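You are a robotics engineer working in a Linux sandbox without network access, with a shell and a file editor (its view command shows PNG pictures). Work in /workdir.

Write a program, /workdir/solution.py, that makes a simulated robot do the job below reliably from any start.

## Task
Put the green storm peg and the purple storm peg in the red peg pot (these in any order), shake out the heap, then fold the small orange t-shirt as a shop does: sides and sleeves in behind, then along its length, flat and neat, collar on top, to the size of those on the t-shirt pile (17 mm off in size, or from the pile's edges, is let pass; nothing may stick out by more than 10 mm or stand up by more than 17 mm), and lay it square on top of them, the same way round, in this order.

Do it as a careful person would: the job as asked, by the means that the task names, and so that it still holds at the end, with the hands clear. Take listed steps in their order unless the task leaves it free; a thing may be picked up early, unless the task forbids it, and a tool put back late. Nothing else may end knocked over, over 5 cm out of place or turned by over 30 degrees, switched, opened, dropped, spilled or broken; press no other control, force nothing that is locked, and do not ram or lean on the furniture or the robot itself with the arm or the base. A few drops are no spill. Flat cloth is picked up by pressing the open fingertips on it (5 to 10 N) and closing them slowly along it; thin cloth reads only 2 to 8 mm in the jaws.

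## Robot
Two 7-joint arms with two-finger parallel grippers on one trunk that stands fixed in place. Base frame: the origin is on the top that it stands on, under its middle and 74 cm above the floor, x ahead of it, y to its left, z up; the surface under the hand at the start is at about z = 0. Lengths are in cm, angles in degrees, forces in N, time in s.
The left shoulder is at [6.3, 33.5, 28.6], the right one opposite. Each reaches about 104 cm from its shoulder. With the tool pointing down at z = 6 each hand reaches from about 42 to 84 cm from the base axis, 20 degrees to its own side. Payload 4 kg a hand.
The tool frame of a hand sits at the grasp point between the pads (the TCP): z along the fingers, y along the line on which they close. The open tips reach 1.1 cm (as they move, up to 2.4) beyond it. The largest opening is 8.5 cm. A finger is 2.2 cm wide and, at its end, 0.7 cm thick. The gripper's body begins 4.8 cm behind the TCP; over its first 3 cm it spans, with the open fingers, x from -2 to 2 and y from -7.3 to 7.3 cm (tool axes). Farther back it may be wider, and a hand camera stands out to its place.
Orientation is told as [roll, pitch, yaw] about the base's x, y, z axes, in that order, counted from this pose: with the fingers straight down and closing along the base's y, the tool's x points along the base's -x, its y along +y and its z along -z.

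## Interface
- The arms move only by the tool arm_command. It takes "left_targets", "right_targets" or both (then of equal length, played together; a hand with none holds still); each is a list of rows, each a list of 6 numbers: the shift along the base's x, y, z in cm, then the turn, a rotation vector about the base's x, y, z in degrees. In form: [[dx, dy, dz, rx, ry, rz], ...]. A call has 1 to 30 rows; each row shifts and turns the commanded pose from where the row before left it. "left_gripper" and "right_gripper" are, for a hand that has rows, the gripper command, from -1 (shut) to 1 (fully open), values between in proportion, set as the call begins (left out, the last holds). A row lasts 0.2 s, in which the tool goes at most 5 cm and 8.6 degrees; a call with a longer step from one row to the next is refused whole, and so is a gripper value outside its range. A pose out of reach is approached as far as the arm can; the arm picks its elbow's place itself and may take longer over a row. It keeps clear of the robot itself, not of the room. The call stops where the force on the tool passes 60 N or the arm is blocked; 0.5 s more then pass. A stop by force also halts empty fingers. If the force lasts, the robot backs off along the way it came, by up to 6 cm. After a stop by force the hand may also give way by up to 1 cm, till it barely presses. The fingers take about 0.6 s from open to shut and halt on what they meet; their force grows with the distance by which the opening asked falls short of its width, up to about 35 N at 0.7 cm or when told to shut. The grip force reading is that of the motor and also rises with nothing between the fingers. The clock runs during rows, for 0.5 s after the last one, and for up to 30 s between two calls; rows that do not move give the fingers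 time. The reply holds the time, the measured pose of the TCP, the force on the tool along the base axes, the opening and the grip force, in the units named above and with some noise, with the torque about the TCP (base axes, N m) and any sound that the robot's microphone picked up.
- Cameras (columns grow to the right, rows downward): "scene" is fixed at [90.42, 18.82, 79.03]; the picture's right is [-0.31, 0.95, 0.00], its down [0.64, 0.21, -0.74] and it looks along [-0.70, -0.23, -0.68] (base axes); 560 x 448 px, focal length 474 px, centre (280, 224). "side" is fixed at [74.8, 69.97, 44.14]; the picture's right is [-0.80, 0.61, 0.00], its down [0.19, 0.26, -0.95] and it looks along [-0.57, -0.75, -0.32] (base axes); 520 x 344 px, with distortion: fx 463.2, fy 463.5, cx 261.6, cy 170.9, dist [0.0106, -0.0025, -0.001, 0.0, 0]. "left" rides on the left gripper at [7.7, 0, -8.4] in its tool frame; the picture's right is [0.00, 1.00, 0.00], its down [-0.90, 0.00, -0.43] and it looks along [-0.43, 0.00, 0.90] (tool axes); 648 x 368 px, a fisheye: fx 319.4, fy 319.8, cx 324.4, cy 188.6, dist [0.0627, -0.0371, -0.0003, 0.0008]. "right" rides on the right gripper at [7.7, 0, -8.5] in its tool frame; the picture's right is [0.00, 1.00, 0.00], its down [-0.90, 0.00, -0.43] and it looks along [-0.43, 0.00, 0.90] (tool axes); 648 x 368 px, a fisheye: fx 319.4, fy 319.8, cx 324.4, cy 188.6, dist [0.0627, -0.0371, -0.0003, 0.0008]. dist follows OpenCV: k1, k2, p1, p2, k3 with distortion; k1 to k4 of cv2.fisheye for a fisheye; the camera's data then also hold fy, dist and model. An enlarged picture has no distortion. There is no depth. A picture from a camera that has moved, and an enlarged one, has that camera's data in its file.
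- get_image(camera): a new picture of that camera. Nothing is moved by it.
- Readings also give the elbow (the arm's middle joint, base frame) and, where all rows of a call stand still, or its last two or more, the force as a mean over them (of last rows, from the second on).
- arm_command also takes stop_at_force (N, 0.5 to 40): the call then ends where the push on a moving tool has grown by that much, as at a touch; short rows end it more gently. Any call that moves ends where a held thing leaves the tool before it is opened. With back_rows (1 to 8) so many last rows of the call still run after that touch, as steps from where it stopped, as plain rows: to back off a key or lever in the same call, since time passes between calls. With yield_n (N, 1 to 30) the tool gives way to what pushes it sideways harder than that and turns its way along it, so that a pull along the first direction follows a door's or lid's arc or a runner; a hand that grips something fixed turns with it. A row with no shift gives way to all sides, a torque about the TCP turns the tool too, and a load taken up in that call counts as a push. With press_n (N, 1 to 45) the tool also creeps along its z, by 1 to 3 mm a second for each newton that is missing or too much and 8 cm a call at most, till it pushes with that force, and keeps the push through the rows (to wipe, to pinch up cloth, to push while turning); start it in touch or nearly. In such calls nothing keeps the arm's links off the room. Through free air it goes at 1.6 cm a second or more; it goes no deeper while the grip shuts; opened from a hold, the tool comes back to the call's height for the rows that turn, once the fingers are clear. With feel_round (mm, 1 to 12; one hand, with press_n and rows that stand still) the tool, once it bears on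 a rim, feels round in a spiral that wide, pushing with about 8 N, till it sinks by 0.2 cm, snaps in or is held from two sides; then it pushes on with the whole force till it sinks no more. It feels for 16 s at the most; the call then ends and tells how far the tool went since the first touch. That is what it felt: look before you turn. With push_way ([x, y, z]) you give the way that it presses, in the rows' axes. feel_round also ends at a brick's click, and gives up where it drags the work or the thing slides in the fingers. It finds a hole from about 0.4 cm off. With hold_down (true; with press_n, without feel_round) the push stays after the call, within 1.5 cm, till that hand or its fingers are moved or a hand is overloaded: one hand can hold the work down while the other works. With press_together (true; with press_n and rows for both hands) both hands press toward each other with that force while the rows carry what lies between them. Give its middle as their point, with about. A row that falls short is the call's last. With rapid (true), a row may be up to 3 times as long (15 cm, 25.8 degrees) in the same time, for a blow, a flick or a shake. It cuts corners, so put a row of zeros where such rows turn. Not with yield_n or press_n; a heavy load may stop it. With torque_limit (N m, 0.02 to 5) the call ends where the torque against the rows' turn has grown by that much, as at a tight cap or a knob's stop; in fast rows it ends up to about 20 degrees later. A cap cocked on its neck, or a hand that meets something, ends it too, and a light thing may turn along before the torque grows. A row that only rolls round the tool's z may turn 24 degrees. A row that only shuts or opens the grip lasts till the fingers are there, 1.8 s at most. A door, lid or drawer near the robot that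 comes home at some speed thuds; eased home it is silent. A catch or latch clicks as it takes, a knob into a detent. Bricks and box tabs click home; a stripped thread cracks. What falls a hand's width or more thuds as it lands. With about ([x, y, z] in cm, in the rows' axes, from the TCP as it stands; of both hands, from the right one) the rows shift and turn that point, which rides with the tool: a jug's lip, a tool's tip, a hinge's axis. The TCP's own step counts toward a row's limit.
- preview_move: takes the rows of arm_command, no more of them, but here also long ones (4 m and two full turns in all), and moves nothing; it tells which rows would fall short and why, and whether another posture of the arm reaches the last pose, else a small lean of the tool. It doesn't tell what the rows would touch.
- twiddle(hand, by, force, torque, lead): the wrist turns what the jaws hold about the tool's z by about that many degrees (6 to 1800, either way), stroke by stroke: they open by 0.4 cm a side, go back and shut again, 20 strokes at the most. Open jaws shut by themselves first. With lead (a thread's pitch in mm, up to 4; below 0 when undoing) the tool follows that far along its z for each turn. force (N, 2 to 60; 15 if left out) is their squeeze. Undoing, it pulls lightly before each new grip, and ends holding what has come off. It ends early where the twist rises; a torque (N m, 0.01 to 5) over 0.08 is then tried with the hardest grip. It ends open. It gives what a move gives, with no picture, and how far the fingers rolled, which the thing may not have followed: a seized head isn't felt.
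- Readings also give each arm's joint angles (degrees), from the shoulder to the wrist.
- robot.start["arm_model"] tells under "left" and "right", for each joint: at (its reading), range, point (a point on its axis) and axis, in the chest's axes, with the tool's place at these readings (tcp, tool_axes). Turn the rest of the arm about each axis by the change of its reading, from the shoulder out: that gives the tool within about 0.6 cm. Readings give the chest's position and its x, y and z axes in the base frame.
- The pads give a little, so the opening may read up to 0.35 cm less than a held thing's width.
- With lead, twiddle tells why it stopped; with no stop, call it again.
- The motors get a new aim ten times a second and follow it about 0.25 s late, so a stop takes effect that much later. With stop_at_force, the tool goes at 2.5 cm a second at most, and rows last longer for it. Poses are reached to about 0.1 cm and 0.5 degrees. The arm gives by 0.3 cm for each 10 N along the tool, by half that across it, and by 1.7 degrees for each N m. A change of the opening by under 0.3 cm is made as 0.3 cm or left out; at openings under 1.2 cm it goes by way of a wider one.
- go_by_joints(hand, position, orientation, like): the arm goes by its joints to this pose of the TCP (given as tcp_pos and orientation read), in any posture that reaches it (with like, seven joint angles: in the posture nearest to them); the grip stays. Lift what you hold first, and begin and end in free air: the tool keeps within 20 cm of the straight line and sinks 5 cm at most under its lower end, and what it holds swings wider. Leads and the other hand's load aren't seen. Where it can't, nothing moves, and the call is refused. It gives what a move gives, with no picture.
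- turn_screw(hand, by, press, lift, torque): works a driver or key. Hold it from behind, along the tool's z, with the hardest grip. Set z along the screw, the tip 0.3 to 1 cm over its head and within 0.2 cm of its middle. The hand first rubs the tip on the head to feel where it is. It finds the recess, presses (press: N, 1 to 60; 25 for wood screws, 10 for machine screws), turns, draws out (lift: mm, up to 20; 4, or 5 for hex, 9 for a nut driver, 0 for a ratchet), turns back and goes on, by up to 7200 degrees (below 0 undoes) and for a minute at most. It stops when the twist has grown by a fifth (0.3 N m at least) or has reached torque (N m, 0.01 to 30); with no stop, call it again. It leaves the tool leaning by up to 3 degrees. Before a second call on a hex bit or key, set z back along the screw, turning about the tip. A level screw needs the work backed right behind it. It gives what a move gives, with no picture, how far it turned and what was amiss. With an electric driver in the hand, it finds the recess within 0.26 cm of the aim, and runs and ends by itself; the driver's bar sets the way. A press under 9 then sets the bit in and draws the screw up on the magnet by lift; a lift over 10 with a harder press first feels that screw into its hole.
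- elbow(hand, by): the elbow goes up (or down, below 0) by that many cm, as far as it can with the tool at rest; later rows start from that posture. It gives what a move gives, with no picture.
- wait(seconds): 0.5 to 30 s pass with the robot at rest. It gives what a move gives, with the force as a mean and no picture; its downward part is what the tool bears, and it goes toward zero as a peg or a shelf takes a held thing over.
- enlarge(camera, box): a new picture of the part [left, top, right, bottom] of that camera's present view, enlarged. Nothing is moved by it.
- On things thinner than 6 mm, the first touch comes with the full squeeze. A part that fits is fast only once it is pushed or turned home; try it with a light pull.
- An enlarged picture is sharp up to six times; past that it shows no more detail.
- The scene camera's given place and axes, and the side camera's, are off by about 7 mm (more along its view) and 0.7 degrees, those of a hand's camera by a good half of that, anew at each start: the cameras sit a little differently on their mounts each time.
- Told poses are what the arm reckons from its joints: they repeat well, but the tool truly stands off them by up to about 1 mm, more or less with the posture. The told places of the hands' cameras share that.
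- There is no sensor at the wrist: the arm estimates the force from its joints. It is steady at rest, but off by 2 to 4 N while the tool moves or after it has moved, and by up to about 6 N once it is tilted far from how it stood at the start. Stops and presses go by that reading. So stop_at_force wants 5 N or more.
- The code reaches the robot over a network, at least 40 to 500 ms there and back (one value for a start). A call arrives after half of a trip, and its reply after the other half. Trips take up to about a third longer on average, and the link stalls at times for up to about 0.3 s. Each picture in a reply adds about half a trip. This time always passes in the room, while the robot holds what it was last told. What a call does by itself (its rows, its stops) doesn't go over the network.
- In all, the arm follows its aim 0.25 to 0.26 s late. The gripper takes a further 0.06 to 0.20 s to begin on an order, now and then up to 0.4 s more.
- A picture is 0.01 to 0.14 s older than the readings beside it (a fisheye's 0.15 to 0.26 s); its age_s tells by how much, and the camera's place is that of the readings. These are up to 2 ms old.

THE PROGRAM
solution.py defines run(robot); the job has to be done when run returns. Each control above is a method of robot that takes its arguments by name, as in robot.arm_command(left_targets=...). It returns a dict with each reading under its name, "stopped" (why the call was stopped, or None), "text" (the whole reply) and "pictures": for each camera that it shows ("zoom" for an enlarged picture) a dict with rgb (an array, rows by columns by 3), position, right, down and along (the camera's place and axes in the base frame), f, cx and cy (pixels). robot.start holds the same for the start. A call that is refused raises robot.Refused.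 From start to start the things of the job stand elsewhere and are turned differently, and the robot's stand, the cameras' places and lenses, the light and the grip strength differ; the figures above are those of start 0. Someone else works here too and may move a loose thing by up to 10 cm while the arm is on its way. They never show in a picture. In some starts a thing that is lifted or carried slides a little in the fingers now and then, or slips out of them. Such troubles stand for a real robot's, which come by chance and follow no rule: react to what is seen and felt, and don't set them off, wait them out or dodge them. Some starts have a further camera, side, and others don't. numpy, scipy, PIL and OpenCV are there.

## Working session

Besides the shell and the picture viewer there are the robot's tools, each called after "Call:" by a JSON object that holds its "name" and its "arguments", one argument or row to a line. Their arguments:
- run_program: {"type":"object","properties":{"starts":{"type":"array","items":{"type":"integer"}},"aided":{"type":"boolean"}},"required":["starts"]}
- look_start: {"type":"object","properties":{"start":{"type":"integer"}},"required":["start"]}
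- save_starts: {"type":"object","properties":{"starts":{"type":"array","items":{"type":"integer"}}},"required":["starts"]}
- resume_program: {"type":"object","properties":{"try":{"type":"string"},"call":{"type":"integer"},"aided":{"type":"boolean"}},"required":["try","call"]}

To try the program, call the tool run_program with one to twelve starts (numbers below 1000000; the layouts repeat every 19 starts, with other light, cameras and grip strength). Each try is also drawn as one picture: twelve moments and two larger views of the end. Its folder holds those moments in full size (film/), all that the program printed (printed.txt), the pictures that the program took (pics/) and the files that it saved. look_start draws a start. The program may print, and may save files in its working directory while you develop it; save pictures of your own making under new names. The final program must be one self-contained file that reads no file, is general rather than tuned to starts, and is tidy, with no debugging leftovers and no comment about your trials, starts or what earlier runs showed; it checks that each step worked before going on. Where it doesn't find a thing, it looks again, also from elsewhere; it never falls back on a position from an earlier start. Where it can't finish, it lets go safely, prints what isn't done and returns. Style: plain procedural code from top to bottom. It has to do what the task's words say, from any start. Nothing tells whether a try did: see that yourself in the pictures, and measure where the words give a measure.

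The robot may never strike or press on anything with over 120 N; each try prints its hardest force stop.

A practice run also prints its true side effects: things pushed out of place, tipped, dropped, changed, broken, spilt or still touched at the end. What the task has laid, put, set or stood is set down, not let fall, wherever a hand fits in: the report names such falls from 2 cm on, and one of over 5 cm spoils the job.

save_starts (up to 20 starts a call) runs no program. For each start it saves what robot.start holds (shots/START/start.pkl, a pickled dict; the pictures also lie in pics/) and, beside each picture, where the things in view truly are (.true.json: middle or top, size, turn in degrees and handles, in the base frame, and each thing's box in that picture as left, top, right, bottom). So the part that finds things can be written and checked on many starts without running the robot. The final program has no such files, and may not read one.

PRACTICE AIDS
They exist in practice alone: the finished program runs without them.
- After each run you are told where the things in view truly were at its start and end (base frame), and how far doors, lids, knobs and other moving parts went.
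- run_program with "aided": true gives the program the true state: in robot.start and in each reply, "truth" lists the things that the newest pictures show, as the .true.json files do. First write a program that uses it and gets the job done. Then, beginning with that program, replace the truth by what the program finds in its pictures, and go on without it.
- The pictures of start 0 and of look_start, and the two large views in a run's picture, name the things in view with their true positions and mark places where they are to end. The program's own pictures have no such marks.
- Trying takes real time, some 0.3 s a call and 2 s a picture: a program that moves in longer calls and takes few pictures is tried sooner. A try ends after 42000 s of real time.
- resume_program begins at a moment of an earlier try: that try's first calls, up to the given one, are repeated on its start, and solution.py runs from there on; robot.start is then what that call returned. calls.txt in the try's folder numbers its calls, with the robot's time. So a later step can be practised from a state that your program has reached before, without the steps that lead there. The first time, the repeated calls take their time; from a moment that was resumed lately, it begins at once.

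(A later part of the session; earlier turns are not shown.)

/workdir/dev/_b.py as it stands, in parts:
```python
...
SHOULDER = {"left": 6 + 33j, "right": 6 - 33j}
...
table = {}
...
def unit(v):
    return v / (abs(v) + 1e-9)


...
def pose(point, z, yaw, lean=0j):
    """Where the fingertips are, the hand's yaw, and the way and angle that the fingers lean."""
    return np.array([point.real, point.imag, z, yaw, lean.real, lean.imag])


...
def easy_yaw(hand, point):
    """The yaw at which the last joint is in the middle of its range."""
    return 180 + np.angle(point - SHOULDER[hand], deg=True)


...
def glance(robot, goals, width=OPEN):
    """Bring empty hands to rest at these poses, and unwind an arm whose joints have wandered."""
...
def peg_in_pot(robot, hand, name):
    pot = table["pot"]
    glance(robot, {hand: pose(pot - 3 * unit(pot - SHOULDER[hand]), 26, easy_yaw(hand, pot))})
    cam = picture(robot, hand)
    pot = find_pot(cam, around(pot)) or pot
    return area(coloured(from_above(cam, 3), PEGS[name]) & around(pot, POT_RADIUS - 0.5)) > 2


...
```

Call:
{"name": "run_program", "arguments": {
  "starts": [578],
  "aided": true
}}

```text
start 578: the program ran to its end; ended at 141 s after 67 calls; force stops 0; side effects: none; picture: runs/020_start578/film.png
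truly, at the start (base frame, cm): green storm peg middle [39.0, -27.0, 1.2], turned -87.0 degrees; red peg pot middle [22.7, -26.0, 3.4], turned 177.0 degrees; purple storm peg middle [33.0, -26.7, 1.2], turned -101.0 degrees; small orange t-shirt middle [29.2, 3.1, 3.0], its own corners (two of the hem, then the upper outer ends) [[30.0, -3.9, 0.2], [29.4, 1.6, 0.1], [39.4, 6.8, 0.1], [21.7, -2.8, 0.1]], the middle of its top edge [31.9, 11.8, 0.4], 20% lying open; peg tray middle [29.5, -26.4, 0.6], turned 87.0 degrees
truly, at the end (base frame, cm): green storm peg middle [39.0, -27.0, 1.2], turned -87.0 degrees; red peg pot middle [22.7, -26.0, 3.4], turned 177.0 degrees; purple storm peg middle [33.0, -26.7, 1.2], turned -101.0 degrees; small orange t-shirt middle [29.2, 3.1, 3.0], its own corners (two of the hem, then the upper outer ends) [[30.0, -3.9, 0.2], [29.4, 1.6, 0.1], [39.4, 6.8, 0.1], [21.7, -2.8, 0.1]], the middle of its top edge [31.9, 11.8, 0.4], 20% lying open; peg tray middle [29.5, -26.4, 0.6], turned 87.0 degrees; folded yellow t-shirt middle [30.5, 53.1, 5.2], turned 121.0 degrees; folded green t-shirt middle [31.0, 53.3, 3.1], turned 122.0 degrees
```

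```bash
cd /workdir/dev; sed -n '16,200p' ../runs/020_start578/log.txt | grep -v "look" | sed -E 's/ t [0-9.]+ real [0-9]+//; s/ F\[[^]]*\]//g; s/ w[0-9.]+//g; s/ +/ /g; s/out of reach, approached as far as the arm can//g' | cut -c1-330; ls ../runs/020_start578/pics | tail -6
```

```text
16 _run_code/move L[10.8,6,1.2,249.9,7.3,-1.6] q[-50,-47,-113,140,-73,38,-76] R[10.8,-6.1,1.1,110,7.3,1.6] q[100,30,16,141,-4,8,-153]
17 _run_code/move L[10.8,6.1,15.2,250,7.2,-1.9] q[-27,-38,-79,129,-39,59,-100] R[10.9,-6.2,15.3,110,7.5,2.1] q[114,4,27,131,8,42,-162]
20 glance/move L[10.8,8.6,14.2,250,-0.2,1.1] q[-38,-27,-90,130,-33,56,-103] R[10.8,-3.6,14.2,110,0.1,0.1] q[115,12,40,126,-11,45,-137]
21 _run_code/move L[10.8,8.6,1.3,249.9,-0.3,1.0] q[-65,-41,-122,141,-67,37,-72] R[10.8,-3.7,1.2,110.1,0.2,-0.2] q[97,32,21,134,-35,19,-115]
22 _run_code/move L[10.8,8.6,15.2,250,-0.3,0.7] q[-35,-28,-86,129,-32,58,-102] R[10.9,-3.5,15.2,110.1,0.1,0.0] q[116,11,42,125,-10,47,-138]
25 glance/move L[10.8,8.7,14.2,249.9,4,2.3] q[-32,-33,-85,130,-34,58,-103] R[10.8,-3.6,14.2,110.1,4.8,2.0] q[128,11,49,129,-6,41,-145]
26 _run_code/move L[10.8,8.6,1.2,249.9,4,2.3] q[-56,-44,-117,140,-66,38,-78] R[10.8,-3.6,1.2,110.1,4.6,1.4] q[103,32,24,137,-33,14,-121]
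27 _run_code/move L[10.8,8.5,15.3,249.8,4,1.9] q[-30,-34,-82,129,-34,60,-102] R[10.7,-3.6,15.2,110.3,4.7,1.9] q[130,10,51,128,-5,44,-146]
30 glance/move L[10.8,8.6,14.2,250,6.7,2.3] q[-29,-36,-83,130,-35,58,-103] R[10.8,-3.6,14.3,110,7.7,2.6] q[126,10,42,129,1,40,-155]
31 _run_code/move L[10.8,8.6,1.2,249.8,6.7,2.2] q[-51,-47,-114,140,-67,38,-79] R[10.8,-3.6,1.1,110,7.8,2.6] q[105,32,21,138,-20,10,-138]
32 _run_code/move L[10.9,8.6,15.3,250.1,6.3,1.9] q[-28,-37,-79,129,-35,61,-102] R[10.8,-3.6,15.3,110.1,7.5,3.2] q[128,8,45,129,2,42,-155]
36 glance/move L[10.7,4.2,14.2,249.7,-0.1,0.3] q[-43,-31,-96,124,-37,58,-103] R[10.9,-8.1,14.2,109.9,-0.1,0.2] q[68,6,-11,132,2,43,-150]
37 _run_code/move L[10.9,4.1,1.2,250.1,0,0.0] q[-62,-44,-121,134,-65,41,-79] R[10.8,-8.1,1.2,110,-0,0.1] q[78,29,-2,142,4,9,-153]
38 _run_code/move L[10.7,4.1,15.3,250.1,-0,-0.1] q[-41,-29,-96,123,-34,59,-106] R[10.8,-8.2,15.2,109.9,0.2,0.1] q[75,4,-4,131,1,45,-150]
41 glance/move L[10.8,4.1,14.2,249.7,4.5,-1.6] q[-35,-37,-87,126,-41,58,-100] R[10.8,-8.2,14.2,110.2,4.1,-1.3] q[93,6,10,132,5,44,-157]
42 _run_code/move L[10.8,4.1,1.3,250.1,4.7,-1.7] q[-53,-48,-113,136,-71,42,-77] R[10.9,-8,1.2,110.2,4.1,-1.3] q[90,29,8,141,2,11,-155]
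43 _run_code/move L[10.8,4.2,15.2,250.1,4.6,-1.9] q[-33,-36,-86,126,-39,59,-102] R[10.8,-8.2,15.2,110.2,4.1,-1.2] q[94,4,11,130,5,46,-157]
46 glance/move L[10.8,4.2,14.2,249.8,7.8,-3.0] q[-30,-39,-84,128,-42,57,-100] R[10.8,-8.1,14.2,109.8,6.7,-1.2] q[106,6,21,132,7,43,-161]
47 _run_code/move L[10.9,4.1,1.3,250.1,7.5,-2.3] q[-49,-50,-111,137,-72,41,-78] R[10.8,-8.1,1.2,109.8,6.8,-1.3] q[99,30,14,142,-1,10,-155]
48 _run_code/move L[10.8,4.1,15.2,250.1,7.3,-3.3] q[-29,-38,-82,127,-40,58,-102] R[10.8,-8.1,15.3,110.5,6.6,-1.2] q[108,4,22,131,7,46,-161]
49 glance/move L[36,36,39.9,180.1,0.2,0.1] q[-11,-2,-5,87,0,94,6]
50 glance/move R[22.2,-33.4,11.9,178.5,-17.3,0.5] q[117,-32,100,136,30,60,-42]
51 glance/swing_to R[22.3,-33.4,12,178.4,-16.9,0.4] q[-33,15,-37,133,9,52,-13]
52 glance/move R[19.3,-33.3,21.9,178.7,-10.1,0.3] q[-40,-13,-30,130,-5,72,12]
53 _run_code/picture right pot [22.7, -26.0] 0 pile [30.5, 53.1, 5.2] 121.0 own [[30.0, -3.9, 0.2], [29.4, 1.6, 0.1], [39.4, 6.8, 0.1], [21.7, -2.8, 0.1]] neck [31.9, 11.8, 0.4] open 0.2 top 9.8 
54 glance/move L[36,36,40,179.6,0.3,-0.3] q[-11,-2,-5,87,0,94,7]
55 glance/move R[22.7,-26,12,202.7,-12.8,-5.6] q[-17,17,-48,132,14,51,-18]
56 glance/move R[20,-27.2,22,202.8,-9.4,-3.9] q[-29,-11,-42,127,-6,71,14]
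57 _run_code/picture right pot [22.7, -26.0] 0 pile [30.5, 53.1, 5.2] 121.0 own [[30.0, -3.9, 0.2], [29.4, 1.6, 0.1], [39.4, 6.8, 0.1], [21.7, -2.8, 0.1]] neck [31.9, 11.8, 0.4] open 0.2 top 9.8 
58 glance/move L[36,36,40,180.1,-0.3,0.1] q[-11,-1,-5,86,0,95,6]
59 glance/move R[23.2,-25,12,204.9,-10.7,-5.0] q[-11,14,-42,133,11,49,-14]
60 glance/move R[20.5,-26.3,22,205.1,-9.1,-4.2] q[-22,-9,-39,126,-4,71,10]
61 _run_code/picture right pot [22.7, -26.0] 0 pile [30.5, 53.1, 5.2] 121.0 own [[30.0, -3.9, 0.2], [29.4, 1.6, 0.1], [39.4, 6.8, 0.1], [21.7, -2.8, 0.1]] neck [31.9, 11.8, 0.4] open 0.2 top 9.8 
079_right.json
079_right.png
084_right.json
084_right.png
088_right.json
088_right.png
```

```bash
cd /workdir/dev; cp ../runs/020_start578/pics/084_right.png /tmp/a.png; python3 - <<'E'
import re
s=open('p3_pegs.py').read()
s=s.replace('''    pot = table["pot"]
    glance(robot, {hand: pose(pot - 3 * unit(pot - SHOULDER[hand]), 26, easy_yaw(hand, pot))})
''','''    pot = table["pot"]
    back = unit(SHOULDER[hand] - pot)
    glance(robot, {hand: pose(pot + 3 * back, 22, easy_yaw(hand, pot), 11 * back)})
''')
open('p3_pegs.py','w').write(s)
E
cat f5.py fake.py; head -5 _b.py; grep -n "_b" *.sh *.py | head
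```

```text
"""dry run of the last steps on a synthetic scene"""
from fake import *
sys.path.insert(0,'/workdir'); import solution as S
from solution import *
if os.path.exists('log.txt'): os.remove('log.txt')
os.system('rm -f rel_*.npz')
S.snap=lambda *a:0
rng=np.random.default_rng(0); TEX=cv2.GaussianBlur(rng.normal(size=(1500,1500)).astype(np.float32),(0,0),1.2)
scene=[]
def rect(c,h,x0,x1,w): return lambda p:(((p-c)/h).real>x0)&(((p-c)/h).real<x1)&(abs(((p-c)/h).imag)<w)
O,Y,W=(200,100,50),(190,170,40),(240,235,200)
def render(cam,w,h):
    u,v=np.meshgrid(np.arange(w),np.arange(h)); R=rays(dict(cam,fy=cam.get('fy',cam['f'])),np.c_[u.ravel(),v.ravel()].astype(float)) if 'dist' in cam else np.c_[(u.ravel()-cam['cx'])/cam['f'],(v.ravel()-cam['cy'])/cam['f'],np.ones(u.size)]@np.array([cam['right'],cam['down'],cam['along']])
    im=np.zeros((u.size,3))
    for z,f,c in [(0,lambda p:p==p,(130,140,150))]+sorted(scene,key=lambda s:s[0]):
        t=(z-cam['position'][2])/np.minimum(R[:,2],-1e-3); p=cam['position'][0]+t*R[:,0]+1j*(cam['position'][1]+t*R[:,1]); m=f(p)
        im[m]=np.array(c)*(1+0.2*TEX[(p[m].real*10).astype(int)%1500,(p[m].imag*10).astype(int)%1500])[:,None]
    return dict(cam,rgb=np.clip(im,0,255).astype(np.uint8).reshape(h,w,3))
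def cam_of(hand):
    p,R=fk(hand,r.q[hand]); a=np.array([-.43,0,.9]); a/=np.linalg.norm(a)
    return dict(position=p+R@[7.7,0,-8.4],right=R@[0,1,0],down=R@np.cross(a,[0,1,0]),along=R@a,f=319.4,fy=319.8,cx=324,cy=188,dist=[.06,-.037,0,0])
def zoom(camera,box):
    c=cam_of(camera); a=rays(c,np.array([[324.,118.]]))[0]; d=np.cross(a,c['right'])
    return {'pictures':{'zoom':render(dict(position=c['position'],right=c['right'],down=d,along=a,f=850,cx=320,cy=320),640,640)}}
for pile,ang in ((28.4+48.6j,-177),(35.6+48.9j,160),(30.6+52.9j,-148)):
    r=Fake(6,lambda c:render(cam_of(c),648,368)); r.enlarge=zoom
    R=Logged(r); S.note(r.start); h=turn(ang); S.table.update(edge=55,mid=5,left=36,right=-20,pot=25-27j,pile=(pile,h,22.5,18.7))
    S.swing_to(R,"left", pose(40 + 35j, 38, 150)); S.swing_to(R,"right", pose(40 - 25j, 38, 210)); S.take_stock=lambda *a:0
    scene[:]=[(6,rect(pile,h,-11.3,11.3,9.4),Y),(.7,rect(54,1,-43.5,0,9.2),O)]
    L=S.fold_hem(R,0)
    scene[1:]=[(.5,rect(42,1,-11.5,11.5,9.4),O),(2.2,rect(42,1,-11.5,7,9.4),O)]
    S.lay_on_pile(R,0,L)
    scene[1:]=[(8.2,rect(pile+.5,h,-11.2,11,9.4),O),(8.3,rect(pile,h,-10,-4,3),W),(9.9,rect(pile+5j*h,h,0,3,2),O)]
    S.print(S.press_flat(R)); S.fetch(R)
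"""kinematic stand-in for the robot: catches programming errors and unreachable poses before a slow run"""
from kin import *
from util import load
import json, glob, sys, os
class Fake:
    class Refused(Exception): pass
    def __init__(s,i,pics):
        s.start=pickle.load(open(f'/workdir/shots/{i}/start.pkl','rb')); s.t=0; s.pics=pics
        s.q={h:np.array(s.start[h+'_joint angles']) for h in HANDS}; s.w={h:8.5 for h in HANDS}
    def reply(s,text=''):
        r={'stopped':None,'text':text,'time_s':round(s.t,1),'pictures':{}}
        for h in HANDS:
            p,R=fk(h,s.q[h])
            r[h+'_tcp_pos']=list(p); r[h+'_orientation']=list(Rotation.from_matrix(R@DOWN).as_euler('xyz',degrees=True))
            r[h+'_wrist_force']=[0,0,0]; r[h+'_grip_width']=round(s.w[h],1); r[h+'_joint angles']=list(s.q[h]); r[h+'_grasp_force']=0
        return r
    def go_by_joints(s,hand,position,orientation,like):
        json.dumps([position,orientation,like])
        s.q[hand],e=ik(hand,np.array(position),Rotation.from_euler('xyz',orientation,degrees=True).as_matrix()@DOWN,like); s.t+=6
        return s.reply()
    def arm_command(s,**k):
        json.dumps(k); text=''; n=0
        for h in HANDS:
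            rows=k.get(h+'_targets')
            if rows is None:
                assert h+'_gripper' not in k
                continue
            assert 1<=len(rows)<=30 and n in (0,len(rows)); n=len(rows)
            if h+'_gripper' in k: s.w[h]=max(.3,(k[h+'_gripper']+1)*4.25)
            p,R=fk(h,s.q[h]); m=3 if k.get('rapid') else 1; worst=0; t=''
            for r in rows:
                assert np.linalg.norm(r[:3])<=5*m and np.linalg.norm(r[3:])<=8.6*m, r
                p=p+r[:3]; R=Rotation.from_rotvec(r[3:],degrees=True).as_matrix()@R
                s.q[h],e=ik(h,p,R,s.q[h]); 
                if e>max(.3,worst): worst=e; t=f'{h} short {e:.1f} at {np.round(p)} q {np.round(s.q[h])}\n'
            text+=t
        s.t+=n*.2+.7
        return s.reply(text)
    def get_image(s,camera):
        s.t+=.6
        return {'stopped':None,'text':'','pictures':{camera:s.pics(camera)}}
    def wait(s,seconds): s.t+=seconds; return s.reply()
"""Pegs into their pot; then a heaped t-shirt is shaken out, folded and laid on the pile.

Lengths are in cm, angles in degrees. Points and directions on the table are complex numbers x + iy.
"""
from contextlib import suppress
_b.py:112:def row_between(a, b):
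_b.py:131:            rows[h] += [row_between(a, b) for a, b in zip(line, line[1:])]
_b.py:155:        note(robot.go_by_joints(hand=hand, position=tcp(p).tolist(), orientation=angles.tolist(), like=[0, 10, 0, 85, 0, 70, 0]))
_b.py:220:def ray_gap(a, b, in_a, in_b):
_b.py:223:    ray_b = rays(b, in_b)
_b.py:224:    across_a, across_b = np.cross(line, rays(a, in_a)), np.cross(line, ray_b)
_b.py:225:    return np.degrees((across_a * ray_b).sum(1) / np.sqrt((across_a ** 2 + across_b ** 2).sum(1)))
base.py:60:def row_between(a, b):
base.py:77:            rows[h] += [row_between(a, b) for a, b in zip(line, line[1:])]
base.py:100:    return note(robot.go_by_joints(hand=hand, position=[float(v) for v in pose[:3]], orientation=[float(v) for v in angles],
```

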